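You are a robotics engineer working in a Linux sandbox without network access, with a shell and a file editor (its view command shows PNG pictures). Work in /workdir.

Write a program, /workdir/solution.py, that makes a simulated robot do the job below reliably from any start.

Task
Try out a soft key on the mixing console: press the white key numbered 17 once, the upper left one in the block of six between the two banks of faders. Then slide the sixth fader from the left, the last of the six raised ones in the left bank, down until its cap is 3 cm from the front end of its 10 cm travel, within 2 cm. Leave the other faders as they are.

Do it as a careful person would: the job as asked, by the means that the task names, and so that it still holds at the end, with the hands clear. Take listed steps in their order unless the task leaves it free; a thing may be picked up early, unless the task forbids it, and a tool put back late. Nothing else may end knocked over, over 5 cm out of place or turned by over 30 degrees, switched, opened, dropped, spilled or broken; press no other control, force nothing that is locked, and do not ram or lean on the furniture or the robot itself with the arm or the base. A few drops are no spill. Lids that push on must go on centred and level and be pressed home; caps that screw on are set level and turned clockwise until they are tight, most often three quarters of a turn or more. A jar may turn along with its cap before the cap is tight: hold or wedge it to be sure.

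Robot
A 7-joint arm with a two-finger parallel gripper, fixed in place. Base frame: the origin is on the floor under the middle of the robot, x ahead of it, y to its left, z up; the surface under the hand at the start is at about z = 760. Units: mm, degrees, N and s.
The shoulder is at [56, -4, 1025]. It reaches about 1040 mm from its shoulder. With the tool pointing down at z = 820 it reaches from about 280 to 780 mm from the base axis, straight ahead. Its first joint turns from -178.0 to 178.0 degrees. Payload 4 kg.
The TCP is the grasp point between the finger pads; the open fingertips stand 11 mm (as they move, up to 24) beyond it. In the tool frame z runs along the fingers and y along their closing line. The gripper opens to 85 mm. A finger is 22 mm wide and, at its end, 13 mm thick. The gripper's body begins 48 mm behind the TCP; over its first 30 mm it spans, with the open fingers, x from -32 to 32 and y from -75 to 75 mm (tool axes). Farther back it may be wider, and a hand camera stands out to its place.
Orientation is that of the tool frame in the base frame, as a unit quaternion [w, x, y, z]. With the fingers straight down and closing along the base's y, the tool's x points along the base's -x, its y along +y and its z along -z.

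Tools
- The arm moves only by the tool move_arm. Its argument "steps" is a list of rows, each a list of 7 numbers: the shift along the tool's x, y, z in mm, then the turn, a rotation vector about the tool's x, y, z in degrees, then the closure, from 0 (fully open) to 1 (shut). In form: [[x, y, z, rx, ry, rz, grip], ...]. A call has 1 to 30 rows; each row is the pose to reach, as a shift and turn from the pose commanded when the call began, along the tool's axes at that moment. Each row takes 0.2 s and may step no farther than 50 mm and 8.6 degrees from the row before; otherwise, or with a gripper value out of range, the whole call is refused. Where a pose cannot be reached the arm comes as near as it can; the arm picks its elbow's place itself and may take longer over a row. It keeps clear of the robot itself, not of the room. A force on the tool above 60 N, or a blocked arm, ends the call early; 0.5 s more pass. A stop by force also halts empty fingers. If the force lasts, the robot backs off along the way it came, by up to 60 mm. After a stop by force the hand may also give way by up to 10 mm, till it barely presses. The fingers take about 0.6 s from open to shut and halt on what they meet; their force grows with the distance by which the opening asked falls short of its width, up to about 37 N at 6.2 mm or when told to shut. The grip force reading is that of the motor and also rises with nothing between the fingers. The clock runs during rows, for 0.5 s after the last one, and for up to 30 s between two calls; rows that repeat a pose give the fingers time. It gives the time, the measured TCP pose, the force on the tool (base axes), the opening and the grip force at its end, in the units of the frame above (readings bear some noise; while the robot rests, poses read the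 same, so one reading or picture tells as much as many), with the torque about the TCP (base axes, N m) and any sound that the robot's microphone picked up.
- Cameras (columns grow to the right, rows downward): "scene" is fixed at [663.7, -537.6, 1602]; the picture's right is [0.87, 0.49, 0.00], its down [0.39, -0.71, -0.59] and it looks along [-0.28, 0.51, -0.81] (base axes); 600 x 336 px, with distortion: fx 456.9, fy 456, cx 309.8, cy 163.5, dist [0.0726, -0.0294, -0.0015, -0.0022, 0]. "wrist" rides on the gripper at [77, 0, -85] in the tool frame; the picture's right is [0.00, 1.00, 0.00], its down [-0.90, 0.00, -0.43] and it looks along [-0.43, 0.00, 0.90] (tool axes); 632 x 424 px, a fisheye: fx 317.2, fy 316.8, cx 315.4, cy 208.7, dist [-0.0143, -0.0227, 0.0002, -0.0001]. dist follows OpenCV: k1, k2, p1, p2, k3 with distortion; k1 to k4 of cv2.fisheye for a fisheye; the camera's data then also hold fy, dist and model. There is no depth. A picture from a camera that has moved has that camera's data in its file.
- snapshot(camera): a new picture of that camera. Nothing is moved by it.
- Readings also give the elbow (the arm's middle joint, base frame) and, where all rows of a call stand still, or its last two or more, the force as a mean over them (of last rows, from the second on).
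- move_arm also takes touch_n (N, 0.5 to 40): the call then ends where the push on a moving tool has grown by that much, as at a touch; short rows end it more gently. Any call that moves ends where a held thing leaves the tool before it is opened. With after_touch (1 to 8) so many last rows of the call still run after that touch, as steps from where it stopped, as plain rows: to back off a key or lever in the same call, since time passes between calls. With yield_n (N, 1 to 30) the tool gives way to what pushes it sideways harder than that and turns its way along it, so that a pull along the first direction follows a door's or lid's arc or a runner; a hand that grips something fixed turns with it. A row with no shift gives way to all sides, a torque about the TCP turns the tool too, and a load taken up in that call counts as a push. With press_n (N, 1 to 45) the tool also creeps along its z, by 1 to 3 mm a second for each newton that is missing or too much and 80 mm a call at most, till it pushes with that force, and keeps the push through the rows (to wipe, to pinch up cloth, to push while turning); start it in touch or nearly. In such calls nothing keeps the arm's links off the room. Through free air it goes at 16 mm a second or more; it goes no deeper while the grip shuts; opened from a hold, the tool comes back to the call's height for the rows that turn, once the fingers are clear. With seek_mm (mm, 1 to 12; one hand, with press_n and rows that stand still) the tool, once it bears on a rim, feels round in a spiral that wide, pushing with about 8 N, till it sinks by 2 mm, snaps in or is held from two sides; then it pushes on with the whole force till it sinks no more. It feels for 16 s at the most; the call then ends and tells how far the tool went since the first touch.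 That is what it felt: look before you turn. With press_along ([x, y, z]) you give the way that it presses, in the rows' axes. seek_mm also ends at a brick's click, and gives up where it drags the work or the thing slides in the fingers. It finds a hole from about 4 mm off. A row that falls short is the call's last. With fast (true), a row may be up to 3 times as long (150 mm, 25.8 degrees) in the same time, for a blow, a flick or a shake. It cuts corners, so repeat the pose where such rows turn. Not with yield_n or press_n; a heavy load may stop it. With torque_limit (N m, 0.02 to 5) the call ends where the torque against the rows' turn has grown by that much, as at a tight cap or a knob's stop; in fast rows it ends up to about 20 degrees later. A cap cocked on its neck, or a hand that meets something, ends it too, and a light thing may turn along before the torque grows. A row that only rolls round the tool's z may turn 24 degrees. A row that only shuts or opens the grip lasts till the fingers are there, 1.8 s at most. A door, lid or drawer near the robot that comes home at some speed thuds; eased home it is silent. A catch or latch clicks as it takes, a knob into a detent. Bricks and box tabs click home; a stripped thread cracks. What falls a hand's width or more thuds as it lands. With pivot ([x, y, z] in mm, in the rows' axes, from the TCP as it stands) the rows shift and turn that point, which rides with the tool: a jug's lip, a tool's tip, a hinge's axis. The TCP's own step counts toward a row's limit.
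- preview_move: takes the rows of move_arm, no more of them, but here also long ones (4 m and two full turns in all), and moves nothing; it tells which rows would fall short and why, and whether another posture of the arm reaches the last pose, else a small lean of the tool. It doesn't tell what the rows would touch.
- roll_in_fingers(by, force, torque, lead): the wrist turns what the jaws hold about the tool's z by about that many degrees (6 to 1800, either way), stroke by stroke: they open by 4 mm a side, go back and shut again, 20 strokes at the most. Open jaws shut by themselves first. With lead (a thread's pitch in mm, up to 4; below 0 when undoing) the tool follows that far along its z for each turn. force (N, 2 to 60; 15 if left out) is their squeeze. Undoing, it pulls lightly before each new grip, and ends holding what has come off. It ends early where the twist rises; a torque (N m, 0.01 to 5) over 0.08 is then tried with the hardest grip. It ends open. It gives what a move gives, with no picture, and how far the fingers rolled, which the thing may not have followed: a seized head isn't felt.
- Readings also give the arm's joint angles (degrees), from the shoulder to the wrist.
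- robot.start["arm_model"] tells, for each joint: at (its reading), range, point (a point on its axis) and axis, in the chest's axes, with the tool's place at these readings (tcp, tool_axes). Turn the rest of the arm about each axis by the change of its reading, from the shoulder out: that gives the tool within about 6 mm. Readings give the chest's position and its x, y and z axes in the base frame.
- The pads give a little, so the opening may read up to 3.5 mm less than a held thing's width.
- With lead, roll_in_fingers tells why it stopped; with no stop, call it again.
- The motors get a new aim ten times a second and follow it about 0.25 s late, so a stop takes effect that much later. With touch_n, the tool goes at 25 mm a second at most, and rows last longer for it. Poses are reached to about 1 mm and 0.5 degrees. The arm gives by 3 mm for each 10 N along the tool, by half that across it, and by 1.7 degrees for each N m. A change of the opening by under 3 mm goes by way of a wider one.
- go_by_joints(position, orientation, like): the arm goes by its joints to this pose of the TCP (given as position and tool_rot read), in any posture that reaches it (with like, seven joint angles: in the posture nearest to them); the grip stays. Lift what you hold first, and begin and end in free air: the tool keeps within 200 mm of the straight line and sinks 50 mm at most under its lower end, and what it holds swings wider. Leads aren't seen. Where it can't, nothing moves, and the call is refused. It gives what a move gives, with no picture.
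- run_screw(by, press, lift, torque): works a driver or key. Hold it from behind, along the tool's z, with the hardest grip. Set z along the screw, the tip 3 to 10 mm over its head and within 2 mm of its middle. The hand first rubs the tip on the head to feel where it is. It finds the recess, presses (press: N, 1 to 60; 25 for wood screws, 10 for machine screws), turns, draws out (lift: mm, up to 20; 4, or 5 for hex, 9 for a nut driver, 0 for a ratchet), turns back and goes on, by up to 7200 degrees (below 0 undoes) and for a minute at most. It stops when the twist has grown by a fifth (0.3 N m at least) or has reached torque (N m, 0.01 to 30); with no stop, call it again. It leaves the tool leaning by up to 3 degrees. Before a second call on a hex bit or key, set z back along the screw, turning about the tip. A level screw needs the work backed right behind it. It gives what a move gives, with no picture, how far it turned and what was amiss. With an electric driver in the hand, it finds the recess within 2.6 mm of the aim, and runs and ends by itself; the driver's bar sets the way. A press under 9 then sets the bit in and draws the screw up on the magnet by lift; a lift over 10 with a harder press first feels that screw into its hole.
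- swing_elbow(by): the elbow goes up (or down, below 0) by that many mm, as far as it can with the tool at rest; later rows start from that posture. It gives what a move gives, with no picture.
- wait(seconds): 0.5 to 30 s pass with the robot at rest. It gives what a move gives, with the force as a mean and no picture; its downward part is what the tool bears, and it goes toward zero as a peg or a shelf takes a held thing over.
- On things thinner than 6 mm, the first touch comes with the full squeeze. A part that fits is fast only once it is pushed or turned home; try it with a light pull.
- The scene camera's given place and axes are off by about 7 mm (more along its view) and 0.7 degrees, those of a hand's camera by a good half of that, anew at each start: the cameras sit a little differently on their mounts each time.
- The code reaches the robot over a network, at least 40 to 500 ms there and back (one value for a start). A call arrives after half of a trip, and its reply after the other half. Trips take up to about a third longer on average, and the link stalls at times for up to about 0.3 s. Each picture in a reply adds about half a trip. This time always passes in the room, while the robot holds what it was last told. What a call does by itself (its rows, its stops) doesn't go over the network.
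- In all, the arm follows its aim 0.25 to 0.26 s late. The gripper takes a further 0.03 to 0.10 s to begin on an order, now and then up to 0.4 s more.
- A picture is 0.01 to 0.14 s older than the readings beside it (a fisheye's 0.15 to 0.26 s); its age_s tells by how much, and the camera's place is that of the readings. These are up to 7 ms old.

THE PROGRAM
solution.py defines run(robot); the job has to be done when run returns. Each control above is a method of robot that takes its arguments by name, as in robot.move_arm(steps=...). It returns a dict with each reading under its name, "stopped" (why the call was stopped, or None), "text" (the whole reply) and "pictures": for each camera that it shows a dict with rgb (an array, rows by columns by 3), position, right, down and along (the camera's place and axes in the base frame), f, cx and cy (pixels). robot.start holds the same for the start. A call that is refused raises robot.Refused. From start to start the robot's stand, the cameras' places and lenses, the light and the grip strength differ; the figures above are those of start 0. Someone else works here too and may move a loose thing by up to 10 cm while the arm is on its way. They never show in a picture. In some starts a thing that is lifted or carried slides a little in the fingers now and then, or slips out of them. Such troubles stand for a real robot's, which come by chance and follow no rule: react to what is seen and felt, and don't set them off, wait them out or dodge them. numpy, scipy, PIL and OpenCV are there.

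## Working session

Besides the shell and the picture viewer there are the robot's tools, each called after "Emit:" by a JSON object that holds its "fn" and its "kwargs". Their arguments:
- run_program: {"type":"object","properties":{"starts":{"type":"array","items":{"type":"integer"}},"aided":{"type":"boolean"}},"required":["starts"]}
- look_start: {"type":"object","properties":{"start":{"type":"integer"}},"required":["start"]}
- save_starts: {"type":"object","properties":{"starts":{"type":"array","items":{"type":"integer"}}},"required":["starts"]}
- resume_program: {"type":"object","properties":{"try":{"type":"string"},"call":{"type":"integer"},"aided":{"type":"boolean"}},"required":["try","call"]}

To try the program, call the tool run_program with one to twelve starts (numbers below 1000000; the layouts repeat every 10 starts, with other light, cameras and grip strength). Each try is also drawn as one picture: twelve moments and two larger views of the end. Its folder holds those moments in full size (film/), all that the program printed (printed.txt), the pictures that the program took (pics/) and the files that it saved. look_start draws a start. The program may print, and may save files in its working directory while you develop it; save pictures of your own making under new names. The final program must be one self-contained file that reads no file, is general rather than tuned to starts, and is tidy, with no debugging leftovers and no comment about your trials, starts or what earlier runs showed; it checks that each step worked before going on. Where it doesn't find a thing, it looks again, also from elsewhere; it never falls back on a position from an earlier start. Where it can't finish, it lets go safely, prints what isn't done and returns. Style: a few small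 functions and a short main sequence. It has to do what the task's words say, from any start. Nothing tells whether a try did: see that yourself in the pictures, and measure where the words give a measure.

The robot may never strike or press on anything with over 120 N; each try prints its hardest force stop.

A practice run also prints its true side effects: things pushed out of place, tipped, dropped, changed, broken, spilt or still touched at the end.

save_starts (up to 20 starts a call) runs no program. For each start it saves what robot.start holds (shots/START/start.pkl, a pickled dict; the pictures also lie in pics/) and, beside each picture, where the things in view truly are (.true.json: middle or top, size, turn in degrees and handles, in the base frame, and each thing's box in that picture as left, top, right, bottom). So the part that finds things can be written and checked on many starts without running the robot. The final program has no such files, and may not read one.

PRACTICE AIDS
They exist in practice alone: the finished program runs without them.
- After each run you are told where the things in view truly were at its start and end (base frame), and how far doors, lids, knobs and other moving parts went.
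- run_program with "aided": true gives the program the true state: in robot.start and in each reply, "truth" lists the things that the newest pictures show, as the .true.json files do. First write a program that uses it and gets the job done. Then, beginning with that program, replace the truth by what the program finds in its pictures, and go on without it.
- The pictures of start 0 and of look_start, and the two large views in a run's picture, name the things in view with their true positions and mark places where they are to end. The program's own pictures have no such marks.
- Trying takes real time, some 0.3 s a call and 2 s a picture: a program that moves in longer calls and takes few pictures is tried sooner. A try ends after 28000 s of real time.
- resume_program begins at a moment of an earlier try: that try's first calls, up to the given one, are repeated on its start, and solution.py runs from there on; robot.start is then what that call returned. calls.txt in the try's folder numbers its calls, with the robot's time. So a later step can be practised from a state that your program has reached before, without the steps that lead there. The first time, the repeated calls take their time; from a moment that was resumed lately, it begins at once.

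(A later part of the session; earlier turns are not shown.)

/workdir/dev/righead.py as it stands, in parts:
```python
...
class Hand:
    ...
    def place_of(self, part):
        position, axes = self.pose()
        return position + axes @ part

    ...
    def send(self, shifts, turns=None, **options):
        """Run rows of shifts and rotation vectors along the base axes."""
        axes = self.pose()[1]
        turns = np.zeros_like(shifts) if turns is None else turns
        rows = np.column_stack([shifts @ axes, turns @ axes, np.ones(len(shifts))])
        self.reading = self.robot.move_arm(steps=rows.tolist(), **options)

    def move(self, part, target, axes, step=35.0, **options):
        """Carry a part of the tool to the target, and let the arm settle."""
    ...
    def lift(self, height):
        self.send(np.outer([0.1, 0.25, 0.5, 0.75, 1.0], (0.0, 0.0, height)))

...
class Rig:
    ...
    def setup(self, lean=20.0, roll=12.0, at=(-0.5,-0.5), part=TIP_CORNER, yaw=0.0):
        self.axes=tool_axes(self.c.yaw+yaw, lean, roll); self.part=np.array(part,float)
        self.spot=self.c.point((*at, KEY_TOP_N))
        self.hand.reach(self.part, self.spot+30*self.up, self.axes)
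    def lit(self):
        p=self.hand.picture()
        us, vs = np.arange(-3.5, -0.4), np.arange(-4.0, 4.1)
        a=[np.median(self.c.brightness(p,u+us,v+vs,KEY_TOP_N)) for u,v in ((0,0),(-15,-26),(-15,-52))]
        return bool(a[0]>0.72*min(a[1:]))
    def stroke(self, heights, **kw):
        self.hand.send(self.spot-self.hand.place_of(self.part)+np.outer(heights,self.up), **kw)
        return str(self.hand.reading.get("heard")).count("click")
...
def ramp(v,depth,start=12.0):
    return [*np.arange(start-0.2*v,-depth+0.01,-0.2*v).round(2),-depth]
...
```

Emit:
{"fn": "resume_program", "kwargs": {"try": "020_start48206", "call": 13, "aided": true}}

```text
start 48206: the program ran to its end; ended at 822 s after 501 calls; force stops 0; side effects: none; picture: runs/026_start48206/film.png
truly, at the start (base frame, mm): soft seventeen key middle [679.0, -211.0, 845.0], slid to -0.0 (shut 0.0, open 2.0); strip six fader middle [636.0, -18.0, 847.0], slid to 70.5 (shut 0.0, open 100.0)
truly, at the end (base frame, mm): soft seventeen key middle [679.0, -211.0, 845.0], slid to -0.0 (shut 0.0, open 2.0); strip six fader middle [636.0, -18.0, 847.0], slid to 70.5 (shut 0.0, open 100.0); soft eighteen key middle [664.0, -211.0, 843.0], slid to -0.0 (shut 0.0, open 2.0); soft nineteen key middle [679.0, -237.0, 845.0], slid to -0.0 (shut 0.0, open 2.0); soft twenty key middle [664.0, -237.0, 843.0], slid to -0.0 (shut 0.0, open 2.0); strip twelve solo key middle [713.0, -175.0, 849.0], slid to -0.0 (shut 0.0, open 2.0); route key middle [731.0, -238.0, 854.0], slid to -0.0 (shut 0.0, open 2.0); strip twelve select key middle [731.0, -175.0, 854.0], slid to -0.0 (shut 0.0, open 2.0); soft twenty-one key middle [679.0, -263.0, 845.0], slid to -0.0 (shut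 0.0, open 2.0); soft twenty-two key middle [664.0, -263.0, 843.0], slid to -0.0 (shut 0.0, open 2.0); strip eleven solo key middle [713.0, -149.0, 849.0], slid to -0.0 (shut 0.0, open 2.0); strip twelve mute key middle [752.0, -175.0, 859.0], slid to -0.0 (shut 0.0, open 2.0); strip eleven select key middle [731.0, -149.0, 854.0], slid to -0.0 (shut 0.0, open 2.0); compressor mode key middle [771.0, -238.0, 864.0], slid to -0.0 (shut 0.0, open 2.0); right layer a key middle [621.0, -262.0, 840.0], slid to -0.0 (shut 0.0, open 2.0); strip eleven mute key middle [752.0, -149.0, 859.0], slid to -0.0 (shut 0.0, open 2.0)
truly, parts that move: soft seventeen key slides from 0 (shut) to 2 (open) mm: -0 at the start, -0 to 1.5 on the way, -0 at the end; strip six fader slides from 0 (shut) to 100 (open) mm: 70.5 at the start, 70.5 to 70.5 on the way, 70.5 at the end; soft eighteen key slides from 0 (shut) to 2 (open) mm: -0 at the start, -0 to -0 on the way, -0 at the end; soft nineteen key slides from 0 (shut) to 2 (open) mm: -0 at the start, -0 to -0 on the way, -0 at the end; soft twenty key slides from 0 (shut) to 2 (open) mm: -0 at the start, -0 to -0 on the way, -0 at the end; strip twelve solo key slides from 0 (shut) to 2 (open) mm: -0 at the start, -0 to -0 on the way, -0 at the end; soft twenty-one key slides from 0 (shut) to 2 (open) mm: -0 at the start, -0 to -0 on the way, -0 at the end; route key slides from 0 (shut) to 2 (open) mm: -0 at the start, -0 to -0 on the way, -0 at the end
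v (-1.1,-12.6,-1.5)c1 (0.2,-11.0,-1.6)c2 (-0.8,-9.5,-1.6)c1 (-0.4,-8.0,-1.5)c1 (0.9,-6.0,-1.3)c1 (1.3,-3.5,-1.1)c1 (0.7,-1.6,-1.1)c1 (-0.8,-2.3,-1.2)c1 (0.5,-0.4,-1.1)c1 (-0.7,2.9,-1.1)c1 (1.4,3.4,-1.4)c1 (-0.3,3.6,-1.3)c1 (-0.3,6.4,-1.4)c1 (2.9,8.0,-1.3)c1 (0.3,9.2,-1.6)c1 (2.0,13.3,-1.4)c1 (0.3,11.9,-1.5)c0 (0.9,14.1,-1.5)c0
u (-8.3,-0.7,-1.6)c1 (-6.6,0.1,-1.4)c1 (-5.7,0.1,-1.5)c1 (-4.4,-1.0,-1.4)c1 (-2.8,0.1,-1.0)c1 (-1.5,0.1,-1.1)c1 (-0.3,-0.0,-1.2)c1 (0.4,-1.7,-1.2)c1 (3.2,-1.0,-1.1)c1 (5.8,1.6,-1.7)c1 (6.9,-0.4,-1.6)c0 (7.1,0.4,-1.6)c0 (9.3,0.4,-1.4)c0 (11.3,0.1,-1.6)c0 (12.5,-0.0,-1.6)c0
(0, 0) 1111111111111111111111111111112111111111 1
(0, 3) 1111111111111111112111111111111111111111 1
(0, -3) 1111111212111111111111111111111111111111 2
(-2.5, 0) 1111111111111111121112211111111111111111 3
(2.5, 0) 1111111111111111111011111111111111011111 -2
```

```bash
cd /workdir && cat >> dev/righead.py <<'EOF'
def screen(r, name, n, heights, per=4, pure=False, setup=None, **kw):
    r.setup(**(setup or {}))
    before=r.lit(); ev=[]; stops=0
    for i in range(n//per):
        ks=[]
        for j in range(per):
            if pure:
                r.hand.move(r.part, r.spot+heights[0]*r.up, r.axes)
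                h0=(r.hand.place_of(r.part)-r.spot)@r.up
                r.hand.send(np.outer(np.array(heights[1:])-h0, r.up), **kw)
                ks.append(str(r.hand.reading.get("heard")).count("click"))
            else:
                ks.append(r.stroke(heights, **kw))
            if r.hand.reading["stopped"]:
                stops+=1; r.hand.lift(25.0)
        now=r.lit()
        extra=[k for k in ks if k!=1]
        if extra or (now!=before)!=bool(per%2): ev.append("".join(map(str,extra)) or "s")
        before=now
    print(name, f"{len(ev)}/{n}", "stops",stops, " ".join(ev), r.hand.reading["joint angles"], flush=True)
def tap(v,d,start=15.0,hold=1,out=32.0):
    return [start,start,start,*ramp(v,d,start),*[-d]*hold,min(out,45-d),out]
EOF
cp dev/righead.py solution.py && cat >> solution.py <<EOF
def run(robot):
    $(cat dev/c48206.txt)
    console.origin=np.array([679.0,-211.4,845.0])
    r=Rig(robot,console)
    screen(r,"v25d8",200,tap(25,8))
    screen(r,"v45d16",200,tap(45,16,20,hold=0))
    screen(r,"v60d20",100,tap(60,20,28,hold=0))
    screen(r,"v10d8",200,tap(10,8,8))
    screen(r,"l35r15",200,tap(25,8),setup=dict(lean=35,roll=15))
    screen(r,"l8r6",200,tap(25,8),setup=dict(lean=12,roll=6))
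    screen(r,"pure",200,[22,*ramp(25,8,22),-8,32,32],pure=True)
EOF
```

```text
(no output)
```

Emit:
{"fn": "resume_program", "kwargs": {"try": "020_start48206", "call": 13, "aided": true}}

```text
start 48206: the program ran to its end; ended at 3845 s after 1841 calls; force stops 0; side effects: none; picture: runs/027_start48206/film.png
truly, at the start (base frame, mm): soft seventeen key middle [679.0, -211.0, 845.0], slid to -0.0 (shut 0.0, open 2.0); strip six fader middle [636.0, -18.0, 847.0], slid to 70.5 (shut 0.0, open 100.0)
truly, at the end (base frame, mm): soft seventeen key middle [679.0, -211.0, 845.0], slid to -0.0 (shut 0.0, open 2.0); strip six fader middle [636.0, -18.0, 847.0], slid to 70.5 (shut 0.0, open 100.0); soft eighteen key middle [664.0, -211.0, 843.0], slid to -0.0 (shut 0.0, open 2.0); soft nineteen key middle [679.0, -237.0, 845.0], slid to -0.0 (shut 0.0, open 2.0); soft twenty key middle [664.0, -237.0, 843.0], slid to -0.0 (shut 0.0, open 2.0); strip twelve solo key middle [713.0, -175.0, 849.0], slid to -0.0 (shut 0.0, open 2.0); route key middle [731.0, -238.0, 854.0], slid to -0.0 (shut 0.0, open 2.0); strip twelve select key middle [731.0, -175.0, 854.0], slid to -0.0 (shut 0.0, open 2.0); soft twenty-one key middle [679.0, -263.0, 845.0], slid to -0.0 (shut 0.0, open 2.0); soft twenty-two key middle [664.0, -263.0, 843.0], slid to -0.0 (shut 0.0, open 2.0); strip eleven solo key middle [713.0, -149.0, 849.0], slid to -0.0 (shut 0.0, open 2.0); strip twelve mute key middle [752.0, -175.0, 859.0], slid to -0.0 (shut 0.0, open 2.0); strip eleven select key middle [731.0, -149.0, 854.0], slid to -0.0 (shut 0.0, open 2.0); compressor mode key middle [771.0, -238.0, 864.0], slid to -0.0 (shut 0.0, open 2.0); strip eleven mute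 key middle [752.0, -149.0, 859.0], slid to -0.0 (shut 0.0, open 2.0); right layer a key middle [621.0, -262.0, 840.0], slid to -0.0 (shut 0.0, open 2.0)
truly, parts that move: soft seventeen key slides from 0 (shut) to 2 (open) mm: -0 at the start, -0 to -0 on the way, -0 at the end; strip six fader slides from 0 (shut) to 100 (open) mm: 70.5 at the start, 70.5 to 70.5 on the way, 70.5 at the end; soft eighteen key slides from 0 (shut) to 2 (open) mm: -0 at the start, -0 to -0 on the way, -0 at the end; soft nineteen key slides from 0 (shut) to 2 (open) mm: -0 at the start, -0 to -0 on the way, -0 at the end; soft twenty key slides from 0 (shut) to 2 (open) mm: -0 at the start, -0 to -0 on the way, -0 at the end; strip twelve solo key slides from 0 (shut) to 2 (open) mm: -0 at the start, -0 to -0 on the way, -0 at the end; soft twenty-one key slides from 0 (shut) to 2 (open) mm: -0 at the start, -0 to -0 on the way, -0 at the end; route key slides from 0 (shut) to 2 (open) mm: -0 at the start, -0 to -0 on the way, -0 at the end
v25d8 3/200 stops 0 2 s 22 [-23.6, 44.4, 8.7, 72.1, -31.9, 55.5, -136.1]
v45d16 0/200 stops 0  [-22.1, 44.7, 11.8, 70.2, -33.5, 58.0, -136.4]
v60d20 0/100 stops 0  [-21.5, 44.3, 12.3, 71.8, -34.6, 56.9, -135.2]
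v10d8 13/200 stops 0 2 s s 2 2 2 2 2 s 2 2 2 2 [-20.7, 44.4, 14.0, 72.0, -36.0, 57.2, -134.4]
l35r15 8/200 stops 0 s s 2 s 2 2 2 2 [-30.2, 40.2, 4.5, 88.6, -55.1, 40.7, -111.6]
l8r6 6/200 stops 0 2 2 2 2 2 3 [-13.0, 48.4, 22.5, 62.3, -30.1, 66.2, -142.2]
pure 2/200 stops 0 2 2 [-18.6, 45.4, 17.9, 70.7, -38.9, 59.1, -133.3]
```

```bash
cd /workdir && cat dev/main.py
```

```text
"""Press soft key 17 of the mixing console once, then slide fader 6 down to 3 cm."""
import cv2
import numpy as np
from scipy.optimize import least_squares
from scipy.spatial import cKDTree
from scipy.spatial.transform import Rotation

# The console's layout, in mm. The origin is in the middle of key 17; u runs up the sloping
# panel, v to the operator's left and n out of the panel.
SLOPE = 4.0
SOFT_KEYS = [(u, v, 0.0) for v in (0.0, -26.0, -52.0) for u in (0.0, -15.0)]
LAYER_KEYS = [(u, -51.0, 0.0) for u in (-58.2, -77.2, -96.3, -115.3)]
KEYS = np.array(SOFT_KEYS + LAYER_KEYS)
KEYS_MIDDLE = (-57.0, -30.0, 0.0)
PANEL_N, KEY_TOP_N = -1.5, 1.5
LEFT_SLOTS = 36.0 + 26.2 * np.arange(11, -1, -1)
RIGHT_SLOTS = -86.2 - 26.2 * np.arange(12)
TRAVEL_START, TRAVEL, CAP_LENGTH = -113.3, 100.0, 22.0
FADER, GOAL = 6, 30.0

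# Parts of the shut gripper in the tool frame, in mm.
TOOL_DOWN = np.diag([-1.0, 1.0, -1.0])
CAMERA = np.array([77.0, 0.0, -85.0])
CLEAR_SIGHT = np.array([-0.17, 0.0, 0.985])
TIP = np.array([0.0, 0.0, 24.0])
TIP_CORNER = np.array([11.0, -6.5, 24.0])
FINGER_WIDTH = 22.0


class Unfinished(Exception):
    """A step could not be done or confirmed."""


def turn(axis, degrees):
    return Rotation.from_euler(axis, degrees, degrees=True).as_matrix()


def tool_axes(yaw, lean, roll=0.0):
    """Fingers down with the camera behind them, their tips leaning ahead and to the left."""
    return turn("z", yaw) @ turn("x", roll) @ turn("y", -lean) @ TOOL_DOWN


def camera_axes(picture):
    return np.column_stack([picture["right"], picture["down"], picture["along"]])


def fisheye_radius(picture, angle):
    return angle * np.polyval([*picture["dist"][3::-1], 1.0], angle ** 2)


def sight_lines(picture, pixels):
    """Unit rays through the pixels, in the base frame."""
    flat = (pixels - (picture["cx"], picture["cy"])) / (picture["f"], picture["fy"])
    radius = np.maximum(np.linalg.norm(flat, axis=1, keepdims=True), 1e-9)
    angles = np.linspace(0.0, 1.4, 300)
    angle = np.interp(radius, fisheye_radius(picture, angles), angles)
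    return np.hstack([flat / radius * np.sin(angle), np.cos(angle)]) @ camera_axes(picture).T


class Console:
    """The panel's pose in the base frame, with the hand camera's shift and turn on its mount."""

    def __init__(self, origin, yaw, mount=(0.0,) * 6):
        self.origin, self.yaw, self.mount = np.array(origin), yaw, np.array(mount)
        self.axes = turn("z", yaw) @ turn("y", -SLOPE)

    def point(self, uvn):
        return self.origin + np.asarray(uvn, float) @ self.axes.T

    def pixels(self, picture, uvn):
        axes = camera_axes(picture)
        place = picture["position"] + axes @ self.mount[:3]
        axes = axes @ Rotation.from_rotvec(self.mount[3:], degrees=True).as_matrix()
        rays = (self.point(uvn) - place) @ axes
        side = np.maximum(np.linalg.norm(rays[..., :2], axis=-1, keepdims=True), 1e-9)
        radius = fisheye_radius(picture, np.arctan2(side, rays[..., 2:]))
        focal, centre = (picture["f"], picture["fy"]), (picture["cx"], picture["cy"])
        return rays[..., :2] / side * radius * focal + centre

    def brightness(self, picture, us, vs, n):
        """The picture's brightness on the grid us by vs, at height n."""
        u, v = np.meshgrid(us, vs, indexing="ij")
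        where = self.pixels(picture, np.dstack([u, v, np.full(u.shape, n)])).astype(np.float32)
        return cv2.remap(picture["rgb"], where, None, cv2.INTER_LINEAR).mean(axis=2) + 1.0


class Hand:
    """Moves of the shut gripper, given in the base frame."""

    def __init__(self, robot):
        self.robot, self.reading = robot, robot.start

    def pose(self):
        w, x, y, z = self.reading["tool_rot"]
        return np.array(self.reading["position"]), Rotation.from_quat([x, y, z, w]).as_matrix()

    def place_of(self, part):
        position, axes = self.pose()
        return position + axes @ part

    def check_free(self):
        if self.reading["stopped"]:
            raise Unfinished(f"the hand met something: {self.reading['stopped']}")

    def send(self, shifts, turns=None, **options):
        """Run rows of shifts and rotation vectors along the base axes."""
        axes = self.pose()[1]
        turns = np.zeros_like(shifts) if turns is None else turns
        rows = np.column_stack([shifts @ axes, turns @ axes, np.ones(len(shifts))])
        self.reading = self.robot.move_arm(steps=rows.tolist(), **options)

    def move(self, part, target, axes, step=35.0, **options):
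        """Carry a part of the tool to the target, and let the arm settle."""
        position, axes_now = self.pose()
        shift = target - axes @ part - position
        twist = Rotation.from_matrix(axes @ axes_now.T).as_rotvec(degrees=True)
        count = int(max(np.linalg.norm(shift) / step, np.linalg.norm(twist) / 7.0)) + 1
        shares = np.minimum(np.arange(1, count + 3) / count, 1.0)[:30, None]
        self.send(shares * shift, shares * twist, **options)
        self.check_free()

    def reach(self, part, target, axes, **options):
        """Move, and make sure that the part has arrived."""
        for _ in range(4):
            self.move(part, target, axes, **options)
            if np.linalg.norm(self.place_of(part) - target) < 2.5:
                return
        raise Unfinished("the hand does not reach its target")

    def lift(self, height):
        self.send(np.outer([0.1, 0.25, 0.5, 0.75, 1.0], (0.0, 0.0, height)))

    def go_to_lookout(self, reach, bearing, height):
        """Go elbow up, with room for the wrist to turn. Tells whether the arm could."""
        x, y, z, w = Rotation.from_matrix(tool_axes(bearing + 20.0, 15.0)).as_quat().tolist()
        try:
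            self.reading = self.robot.go_by_joints(
                position=(turn("z", bearing) @ (reach, 0.0, height)).tolist(),
                orientation=[w, x, y, z], like=[bearing, 15.0, 0.0, 85.0, 0.0, 65.0, -160.0])
        except self.robot.Refused:
            return False
        self.check_free()
        self.send(np.zeros((2, 3)))
        return True

    def picture(self):
        return self.robot.snapshot(camera="wrist")["pictures"]["wrist"]

    def look_at(self, target, axes, distance):
        """Take a picture with the target in the part of the view that the fingers leave free."""
        self.move(CAMERA + distance * CLEAR_SIGHT, target, axes)
        return self.picture()


def white_spots(picture):
    """Pixel centres of compact blobs that are bright in all three colours."""
    white = cv2.GaussianBlur(picture["rgb"].min(axis=2), (0, 0), 0.6)
    spots = np.empty((0, 2))
    for share in (0.6, 0.72, 0.48, 0.84, 0.38):
        mask = (white > share * np.percentile(white, 99.9)).astype(np.uint8)
        _, _, stats, centres = cv2.connectedComponentsWithStats(mask, connectivity=4)
        width, height, area = stats[:, 2:].T
        centres = centres[(area >= 12) & (area <= 1500) & (area > 0.5 * width * height)
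                          & (width < 2.5 * height) & (height < 2.5 * width)]
        if len(spots) and len(centres):
            centres = centres[cKDTree(spots).query(centres)[0] > 3.0]
        spots = np.vstack([spots, centres])
    return spots


def slot_darkness(console, picture, along, vs):
    """By what share each place, along the travel and across it, is darker than both its sides."""
    line, left, right = (console.brightness(picture, TRAVEL_START + along, vs + side, PANEL_N)
                         for side in (0.0, 3.5, -3.5))
    return 1.0 - line / np.minimum(left, right)


def find_slot(console, picture, near):
    """The v of the dark line of a fader's slot near that v, or None."""
    vs = near + np.arange(-6.0, 6.1, 0.25)
    darkness = np.median(slot_darkness(console, picture, np.arange(0.0, TRAVEL, 2.0), vs), axis=0)
    if darkness.max() < 0.2:
        return None
    return np.average(vs, weights=np.maximum(darkness - darkness.max() / 2, 0.0))


def find_cap(console, picture, v):
    """Where along the travel a cap hides the dark line of the slot at v, or None."""
    along, vs = np.arange(-5.0, TRAVEL + 0.1, 0.5), v + np.array([-0.5, 0.0, 0.5])
    hidden = slot_darkness(console, picture, along, vs).mean(axis=1) < 0.3
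    window = np.ones(int(2 * CAP_LENGTH) + 1)
    share = np.convolve(hidden, window / len(window), "same")
    if share.max() < 0.55 or hidden.mean() > 0.35:
        return None
    return along[share >= share.max() - 0.03].mean()


def fit_console(guess, views):
    """Fit the console's pose and the camera's mount to the views; also gives the rms error (px)."""
    mount_spread = np.array([5.0, 5.0, 8.0, 0.5, 0.5, 0.5])

    def errors(x):
        console = Console(x[:3], x[3], x[4:])
        return np.concatenate([(console.pixels(picture, keys) - pixels).ravel()
                               for picture, keys, pixels in views])

    x = least_squares(lambda x: np.concatenate([errors(x) / 0.4, x[4:] / mount_spread]),
                      [*guess.origin, guess.yaw, *guess.mount], loss="soft_l1", f_scale=2.0).x
    return Console(x[:3], x[3], x[4:]), np.sqrt(np.mean(errors(x) ** 2))


def key_matches(picture):
    """Yield poses of the console, best first, that put its keys on white spots of the picture."""
    spots = white_spots(picture)
    rays = sight_lines(picture, spots)
    spots, rays = spots[rays[:, 2] < -0.3], rays[rays[:, 2] < -0.3]
    rays = rays / -rays[:, 2:]
    # Any two spots, taken for the ends of the block's upper row, fix a depth and a yaw.
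    first, last = np.nonzero(~np.eye(len(spots), dtype=bool))
    row = rays[first] - rays[last]
    depth = -KEYS[4, 1] / np.maximum(np.linalg.norm(row, axis=1), 1e-9)
    yaw = np.arctan2(-row[:, 0], row[:, 1])
    likely = (depth > 100.0) & (depth < 600.0) & (np.abs(yaw) < 1.0)
    if not likely.any():
        return
    depth, yaw = depth[likely, None], yaw[likely]
    origins = rays[first[likely]] * depth
    axes = Rotation.from_rotvec(np.outer(yaw, (0, 0, 1))).as_matrix() @ turn("y", -SLOPE)
    keys = origins[:, None] + KEYS @ axes.transpose(0, 2, 1)
    miss, nearest = cKDTree(rays).query(keys / -keys[..., 2:])
    miss = miss * depth / (2.5 + 0.04 * np.abs(KEYS[:, 0]))
    found = miss < 1.0
    whole = np.flatnonzero(found[:, :6].all(axis=1) & (found[:, 6:].sum(axis=1) >= 2))
    for i in sorted(whole, key=lambda i: np.minimum(miss[i], 1.0).sum()):
        view = (picture, KEYS[found[i]], spots[nearest[i][found[i]]])
        yield Console(picture["position"] + origins[i], np.degrees(yaw[i])), view


def find_console(picture):
    """The console and the view of its keys, if they lie between two banks of faders; else None."""
    for guess, view in key_matches(picture):
        console, error = fit_console(guess, [view])
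        banks_seen = [any(find_slot(console, picture, v) is not None for v in bank)
                      for bank in (LEFT_SLOTS[-2:], RIGHT_SLOTS[:2])]
        if error < 1.0 and all(banks_seen):
            return console, view
    return None


def search_console(hand):
    """Find the console roughly, looking over the desk from the height of the start."""
    height = hand.pose()[0][2]
    for reach in (500.0, 420.0, 580.0):
        for bearing in (-15.0, 10.0, -40.0):
            match = hand.go_to_lookout(reach, bearing, height) and find_console(hand.picture())
            if match:
                return match[0]
    raise Unfinished("the block of soft keys was not found")


def survey_console(hand, console):
    """Measure the console closely. Turning the hand between views reveals the mount's error."""
    poses = [(15, 28, 230), (95, 0, 190), (15, 0, 230), (20, 24, 270), (80, 8, 230), (10, 5, 270)]
    views = []
    for yaw, lean, distance in poses + poses:
        axes = tool_axes(console.yaw + yaw, lean)
        match = find_console(hand.look_at(console.point(KEYS_MIDDLE), axes, distance))
        if not match:
            continue
        views.append(match[1])
        console, error = fit_console(match[0], views)
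        if error > 0.8:
            console, views = match[0], [match[1]]
        rights = np.array([picture["right"] for picture, _, _ in views])
        if len(views) >= 3 and (rights @ rights.T).min() < 0.6:
            print("DEV", np.round(console.origin, 1), round(console.yaw, 2), np.round(console.mount, 1), round(error, 2), len(views), hand.reading["joint angles"])  # DEV
            return console
    raise Unfinished("the console could not be measured well enough")


def soft_keys_lit(hand, console):
    """For each soft key, whether it shines white. A press switches its light."""
    block = console.point((-8.0, -15.0, 0.0))
    picture = hand.look_at(block, tool_axes(console.yaw + 10.0, 15.0), 180.0)
    us, vs = np.arange(-3.0, 3.1), np.arange(-4.0, 4.1)
    shine = np.array([np.median(console.brightness(picture, u + us, v + vs, KEY_TOP_N))
                      for u, v, _ in SOFT_KEYS])
    tips = [(hand.place_of(np.array([11.0, y, 24.0])) - console.origin) @ console.axes for y in (-6.5, 6.5)]  # DEV
    print("DEV shine", shine.round(), "tip", console.pixels(picture, np.array(tips)).round(1).tolist())  # DEV
    return shine > 0.75 * np.median(shine)


def press_key(hand, console):
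    """Tap key 17 with one corner of the fingertips, and confirm it by the key's light.

    The stroke is even and the release quick, so that the key does not chatter. It aims past the
    key's short travel; the give of the arm turns that into a light push.
    """
    axes, up = tool_axes(console.yaw, lean=20.0, roll=12.0), console.axes[:, 2]
    spot = console.point((-0.5, -0.5, KEY_TOP_N))
    lit_before = soft_keys_lit(hand, console)
    for depth in (8.0, 11.0):
        hand.reach(TIP_CORNER, spot + 30.0 * up, axes)
        hand.reach(TIP_CORNER, spot + 12.0 * up, axes, step=5.0, touch_n=5.0)
        print("DEV hover", ((hand.place_of(TIP_CORNER) - spot) @ console.axes).round(1), hand.reading["joint angles"])  # DEV
        heights = [*np.linspace(12.0, -depth, 5)[1:], -depth, 4.0, 16.0, 28.0]
        hand.send(spot - hand.place_of(TIP_CORNER) + np.outer(heights, up))
        clicks = str(hand.reading.get("heard")).count("click")
        print("DEV clicks", clicks, hand.reading["stopped"])  # DEV
        hand.lift(20.0)
        switched = soft_keys_lit(hand, console) != lit_before
        if switched[0] and not switched[1:].any() and clicks <= 1:
            return
        if clicks or switched.any():
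            raise Unfinished(f"{clicks} clicks and the lights do not confirm one press of key 17")
    raise Unfinished("key 17 did not respond")


def read_fader(hand, console):
    """The v of the fader's slot and the place of its cap along the travel."""
    near = LEFT_SLOTS[FADER - 1]
    middle = console.point((TRAVEL_START + TRAVEL / 2, near, 0.0))
    for yaw, lean, distance in ((15, 5, 190), (30, 15, 210), (60, 0, 190)):
        picture = hand.look_at(middle, tool_axes(console.yaw + yaw, lean), distance)
        v = find_slot(console, picture, near)
        cap = None if v is None else find_cap(console, picture, v)
        print("DEV fader", v and round(v, 1), cap)  # DEV
        if cap is not None:
            return v, cap
    raise Unfinished("the fader's cap was not found")


def push_cap(hand, console, v, cap):
    """Lower the shut fingers over the slot, beyond the cap, and push the cap to the goal.

    The hand is turned a little, which keeps the wrist off the end of its range.
    """
    axes, side = console.axes @ tool_axes(10.0, 0.0), np.sign(cap - GOAL)

    def beyond(cap_at, gap, height):
        u = TRAVEL_START + cap_at + side * ((CAP_LENGTH + FINGER_WIDTH) / 2 + gap)
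        return console.point((u, v - 2.0 * side, PANEL_N + height))

    hand.reach(TIP, beyond(cap, 12.0, 30.0), axes)
    print("DEV above", hand.reading["joint angles"], hand.reading["tool_rot"])  # DEV
    try:
        hand.reach(TIP, beyond(cap, 12.0, 6.0), axes, step=4.0, touch_n=5.0)
        hand.move(TIP, beyond(GOAL, 2.0, 6.0), axes, step=4.0, touch_n=8.0)
        print("DEV pushed", ((hand.place_of(TIP) - console.origin) @ console.axes).round(1), hand.reading["joint angles"], hand.reading["tool_rot"])  # DEV
        hand.move(TIP, beyond(GOAL, 7.0, 8.0), axes)
    except Unfinished as reason:
        print(f"The push was cut short ({reason}).")
    hand.lift(30.0)


def slide_fader(hand, console):
    """Push the fader's cap until it is seen at the goal; gives its place along the travel."""
    v, cap = read_fader(hand, console)
    for _ in range(3):
        if abs(cap - GOAL) > 7.0:
            push_cap(hand, console, v, cap)
            v, cap = read_fader(hand, console)
    if abs(cap - GOAL) > 15.0:
        raise Unfinished(f"the cap stands at {cap:.0f} mm")
    return cap


def run(robot):
    hand = Hand(robot)
    to_do = ["press key 17 once", "slide fader 6 to 3 cm"]
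    try:
        console = survey_console(hand, search_console(hand))
        press_key(hand, console)
        to_do.pop(0)
        cap = slide_fader(hand, console)
        print(f"Done: key 17 pressed once, fader 6 at {cap:.0f} mm.")
    except (Unfinished, robot.Refused) as reason:
        print(f"Not done: {', '.join(to_do)} ({reason}).")
    hand.lift(60.0)
```

```bash
cd /workdir && sed -n '/^class Rig/,$p' dev/righead.py; ls dev runs; cat dev/c48206.txt; tail -30 solution.py
```

```text
class Rig:
    def __init__(self, robot, console=None):
        self.hand=Hand(robot)
        self.c=console or survey_console(self.hand, search_console(self.hand))
        self.up=self.c.axes[:,2]
        self.setup()
    def setup(self, lean=20.0, roll=12.0, at=(-0.5,-0.5), part=TIP_CORNER, yaw=0.0):
        self.axes=tool_axes(self.c.yaw+yaw, lean, roll); self.part=np.array(part,float)
        self.spot=self.c.point((*at, KEY_TOP_N))
        self.hand.reach(self.part, self.spot+30*self.up, self.axes)
    def lit(self):
        p=self.hand.picture()
        us, vs = np.arange(-3.5, -0.4), np.arange(-4.0, 4.1)
        a=[np.median(self.c.brightness(p,u+us,v+vs,KEY_TOP_N)) for u,v in ((0,0),(-15,-26),(-15,-52))]
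        return bool(a[0]>0.72*min(a[1:]))
    def stroke(self, heights, **kw):
        self.hand.send(self.spot-self.hand.place_of(self.part)+np.outer(heights,self.up), **kw)
        return str(self.hand.reading.get("heard")).count("click")
    def where(self):
        return ((self.hand.place_of(self.part)-self.spot)@self.c.axes).round(1).tolist()
    def series(self, name, heights, n, per=1, **kw):
        out=[]; bad=0; before=self.lit()
        for i in range(n):
            k=0
            for j in range(per):
                self.hand.move(self.part, self.spot+12*self.up, self.axes, step=8.0)
                k+=self.stroke(heights, **kw)
            now=self.lit()
            ok=(k==per) and ((now!=before)==bool(per%2))
            out.append('.' if ok else f"[{k}{'T' if now!=before else '-'}]"); bad+=not ok
            before=now
        print(name, f"{bad}/{n*per}", ''.join(out))
    def split(self, variants, n):
        log={k:[] for k in variants}
        before=self.lit()
        for i in range(n):
            for name,(down,up) in variants.items():
                self.hand.move(self.part, self.spot+12*self.up, self.axes, step=8.0)
                a=self.stroke(down); s=self.hand.reading["stopped"]; f=self.hand.reading["contact_force"][2]; mid=self.lit()
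                base=self.hand.place_of(self.part)
                self.hand.send(np.outer(up,self.up)); b=str(self.hand.reading.get("heard")).count("click"); now=self.lit()
                d=f"{a}{'T' if mid!=before else '-'}{'!' if s else ''}"; u=f"{b}{'T' if now!=mid else '-'}"
                log[name].append((d,u,f)); before=now
        from collections import Counter
        for k,v in log.items():
            print(k,"down",dict(Counter(x[0] for x in v)),"up",dict(Counter(x[1] for x in v)),"F",round(np.mean([x[2] for x in v]),1))
def ramp(v,depth,start=12.0):
    return [*np.arange(start-0.2*v,-depth+0.01,-0.2*v).round(2),-depth]
def depth_of(reply):
    for t in reply.get("truth") or []:
        if t.get("name")=="soft seventeen key": return t.get("now")
def lit_now(r):
    rep=r.hand.robot.snapshot(camera="wrist"); p=rep["pictures"]["wrist"]
    us, vs = np.arange(-3.5, -0.4), np.arange(-4.0, 4.1)
    a=[np.median(r.c.brightness(p,u+us,v+vs,KEY_TOP_N)) for u,v in ((0,0),(-15,-26),(-15,-52))]
    return bool(a[0]>0.72*min(a[1:])), depth_of(rep)
def screen(r, name, n, heights, per=4, pure=False, setup=None, **kw):
    r.setup(**(setup or {}))
    before=r.lit(); ev=[]; stops=0
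    for i in range(n//per):
        ks=[]
        for j in range(per):
            if pure:
                r.hand.move(r.part, r.spot+heights[0]*r.up, r.axes)
                h0=(r.hand.place_of(r.part)-r.spot)@r.up
                r.hand.send(np.outer(np.array(heights[1:])-h0, r.up), **kw)
                ks.append(str(r.hand.reading.get("heard")).count("click"))
            else:
                ks.append(r.stroke(heights, **kw))
            if r.hand.reading["stopped"]:
                stops+=1; r.hand.lift(25.0)
        now=r.lit()
        extra=[k for k in ks if k!=1]
        if extra or (now!=before)!=bool(per%2): ev.append("".join(map(str,extra)) or "s")
        before=now
    print(name, f"{len(ev)}/{n}", "stops",stops, " ".join(ev), r.hand.reading["joint angles"], flush=True)
def tap(v,d,start=15.0,hold=1,out=32.0):
    return [start,start,start,*ramp(v,d,start),*[-d]*hold,min(out,45-d),out]
dev:
c48206.txt
cam.py
captest.py
captest2.py
capview.py
chatter.py
falsetest.py
final.py
main.py
motion.py
righead.py
summ.py
t_start.py
v1.py
v1g.py

runs:
002_start1
003_start0
004_start1
005_start0
005_start1
005_start2
006_start1
007_start1
008_start1
009_start1
009_start3
010_start1
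010_start2
011_start1
012_start1
013_start1
013_start4
013_start6
013_start8
014_start6
015_start11
015_start14
015_start6
015_start9
016_start105
016_start107
016_start112
016_start123
016_start138
016_start140
018_start18
018_start23
018_start27
018_start29
018_start31
018_start37
019_start18
020_start11583
020_start24674
020_start35795
020_start412001
020_start48206
020_start5010
020_start61337
020_start70918
020_start7321
020_start83459
020_start9042
020_start977763
021_start48206
022_start48206
023_start48206
024_start31
024_start37
024_start48206
025_start48206
026_start48206
027_start48206
console=Console([678.4015001975298, -212.49389234830616, 845.0018603811208],0.00025577936617658534,[-1.6880077272479124, -1.752042241540753, 9.564934647789094, 0.18991674077602086, 0.04411935789990255, 0.20484404640761436])    for i in range(n//per):
        ks=[]
        for j in range(per):
            if pure:
                r.hand.move(r.part, r.spot+heights[0]*r.up, r.axes)
                h0=(r.hand.place_of(r.part)-r.spot)@r.up
                r.hand.send(np.outer(np.array(heights[1:])-h0, r.up), **kw)
                ks.append(str(r.hand.reading.get("heard")).count("click"))
            else:
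                ks.append(r.stroke(heights, **kw))
            if r.hand.reading["stopped"]:
                stops+=1; r.hand.lift(25.0)
        now=r.lit()
        extra=[k for k in ks if k!=1]
        if extra or (now!=before)!=bool(per%2): ev.append("".join(map(str,extra)) or "s")
        before=now
    print(name, f"{len(ev)}/{n}", "stops",stops, " ".join(ev), r.hand.reading["joint angles"], flush=True)
def tap(v,d,start=15.0,hold=1,out=32.0):
    return [start,start,start,*ramp(v,d,start),*[-d]*hold,min(out,45-d),out]
def run(robot):
    console=Console([678.4015001975298, -212.49389234830616, 845.0018603811208],0.00025577936617658534,[-1.6880077272479124, -1.752042241540753, 9.564934647789094, 0.18991674077602086, 0.04411935789990255, 0.20484404640761436])
    console.origin=np.array([679.0,-211.4,845.0])
    r=Rig(robot,console)
    screen(r,"v25d8",200,tap(25,8))
    screen(r,"v45d16",200,tap(45,16,20,hold=0))
    screen(r,"v60d20",100,tap(60,20,28,hold=0))
    screen(r,"v10d8",200,tap(10,8,8))
    screen(r,"l35r15",200,tap(25,8),setup=dict(lean=35,roll=15))
    screen(r,"l8r6",200,tap(25,8),setup=dict(lean=12,roll=6))
    screen(r,"pure",200,[22,*ramp(25,8,22),-8,32,32],pure=True)
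```

```bash
cd /workdir && cp dev/final.py dev/solution_backup.py && cp dev/righead.py solution.py && cat >> solution.py <<'EOF'
def run(robot):
    r=Rig(robot)
    print(r.c.origin.round(1))
    screen(r,"v45d16",160,[20,20,11,2,-7,-16,29,32],pure=False)
    screen(r,"v45d12",160,[24,24,15,6,-3,-12,33,33],pure=False)
    r.hand.lift(60.0)
EOF
python -c "import ast;ast.parse(open('solution.py').read())"; for s in 31 37 23 27 29 18; do grep -h -m1 DEV runs/018_start$s/printed.txt; done
```

```text
(no output)
```

```bash
cd /workdir && for d in runs/016_* runs/018_* runs/020_*; do echo $d $(head -c 200 $d/printed.txt); done; ls runs/020_start48206; cat shots/31/*.true.json 2>/dev/null | head -c 1500; ls shots/31 shots/31/pics
```

```text
runs/016_start105 DEV [ 677.9 -161.4 844.9] -0.13 [-3.7 0.5 -5.8 -0.3 -0.3 -0.2] 0.12 3 [-12.0, 47.4, 13.6, 46.7, -9.9, 86.6, -142.9] DEV shine [223. 224. 223. 223. 222. 223.] tip [[309.0, 237.2], [339.8, 237.3]] DEV
runs/016_start107 DEV [ 677.9 -112.2 845.2] -0.1 [ 0.3 2.1 0.5 -0.2 0.3 0.3] 0.12 3 [-8.4, 45.7, 10.6, 49.5, -7.3, 85.4, -148.5] DEV shine [189. 188. 189. 188. 189. 188.] tip [[299.0, 235.1], [331.6, 235.0]] DEV h
runs/016_start112 DEV [ 677.7 -161.3 845.5] 0.13 [-3.6 -0.1 -5.2 0.1 0.4 -0. ] 0.19 3 [-14.2, 47.5, 8.0, 45.5, -5.9, 87.2, -145.4] DEV shine [205. 206. 205. 206. 205. 206.] tip [[305.0, 241.3], [336.1, 241.3]] DEV h
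runs/016_start123 DEV [ 677.5 -211.2 845. ] -0.06 [-6.3 -3.4 9.4 -0.1 0. -0.1] 0.12 3 [-15.2, 50.2, 19.5, 39.5, -14.9, 91.9, -137.9] DEV shine [208. 208. 210. 210. 211. 211.] tip [[313.2, 251.0], [347.9, 250.8]] DE
runs/016_start138 DEV [ 679.7 -160.7 845.2] -0.18 [-1.7 -1.1 4.6 -0. 0. 0.1] 0.16 3 [-12.0, 47.1, 13.9, 46.1, -10.5, 87.4, -143.1] DEV shine [229. 228. 228. 228. 228. 227.] tip [[301.6, 241.8], [335.4, 241.7]] DE
runs/016_start140 DEV [ 678.3 -212.6 844.4] 0.03 [-2.3 0.6 -2.8 0.2 0.3 0.2] 0.12 3 [-16.6, 50.8, 14.9, 39.6, -11.3, 90.3, -139.0] DEV shine [246. 247. 246. 247. 246. 247.] tip [[304.5, 240.0], [336.1, 239.9]] DEV
runs/018_start18 Done: key 17 pressed once, fader 6 at 30 mm.
runs/018_start23 Done: key 17 pressed once, fader 6 at 30 mm.
runs/018_start27 Done: key 17 pressed once, fader 6 at 32 mm.
runs/018_start29 Done: key 17 pressed once, fader 6 at 30 mm.
runs/018_start31 Done: key 17 pressed once, fader 6 at 31 mm.
runs/018_start37 Done: key 17 pressed once, fader 6 at 33 mm.
runs/020_start11583 Done: key 17 pressed once, fader 6 at 32 mm.
runs/020_start24674 Done: key 17 pressed once, fader 6 at 30 mm.
runs/020_start35795 Done: key 17 pressed once, fader 6 at 31 mm.
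runs/020_start412001 Done: key 17 pressed once, fader 6 at 32 mm.
runs/020_start48206 Not done: press key 17 once, slide fader 6 to 3 cm (1 clicks and the lights do not confirm one press of key 17).
runs/020_start5010 Done: key 17 pressed once, fader 6 at 30 mm.
runs/020_start61337 Done: key 17 pressed once, fader 6 at 29 mm.
runs/020_start70918 Done: key 17 pressed once, fader 6 at 30 mm.
runs/020_start7321 Done: key 17 pressed once, fader 6 at 30 mm.
runs/020_start83459 Done: key 17 pressed once, fader 6 at 32 mm.
runs/020_start9042 Done: key 17 pressed once, fader 6 at 31 mm.
runs/020_start977763 Done: key 17 pressed once, fader 6 at 30 mm.
calls.txt
film
film.png
pics
printed.txt
solution.py
shots/31:
pics
start.pkl

shots/31/pics:
000_scene.json
000_scene.png
000_scene.true.json
000_wrist.json
000_wrist.png
000_wrist.true.json
```

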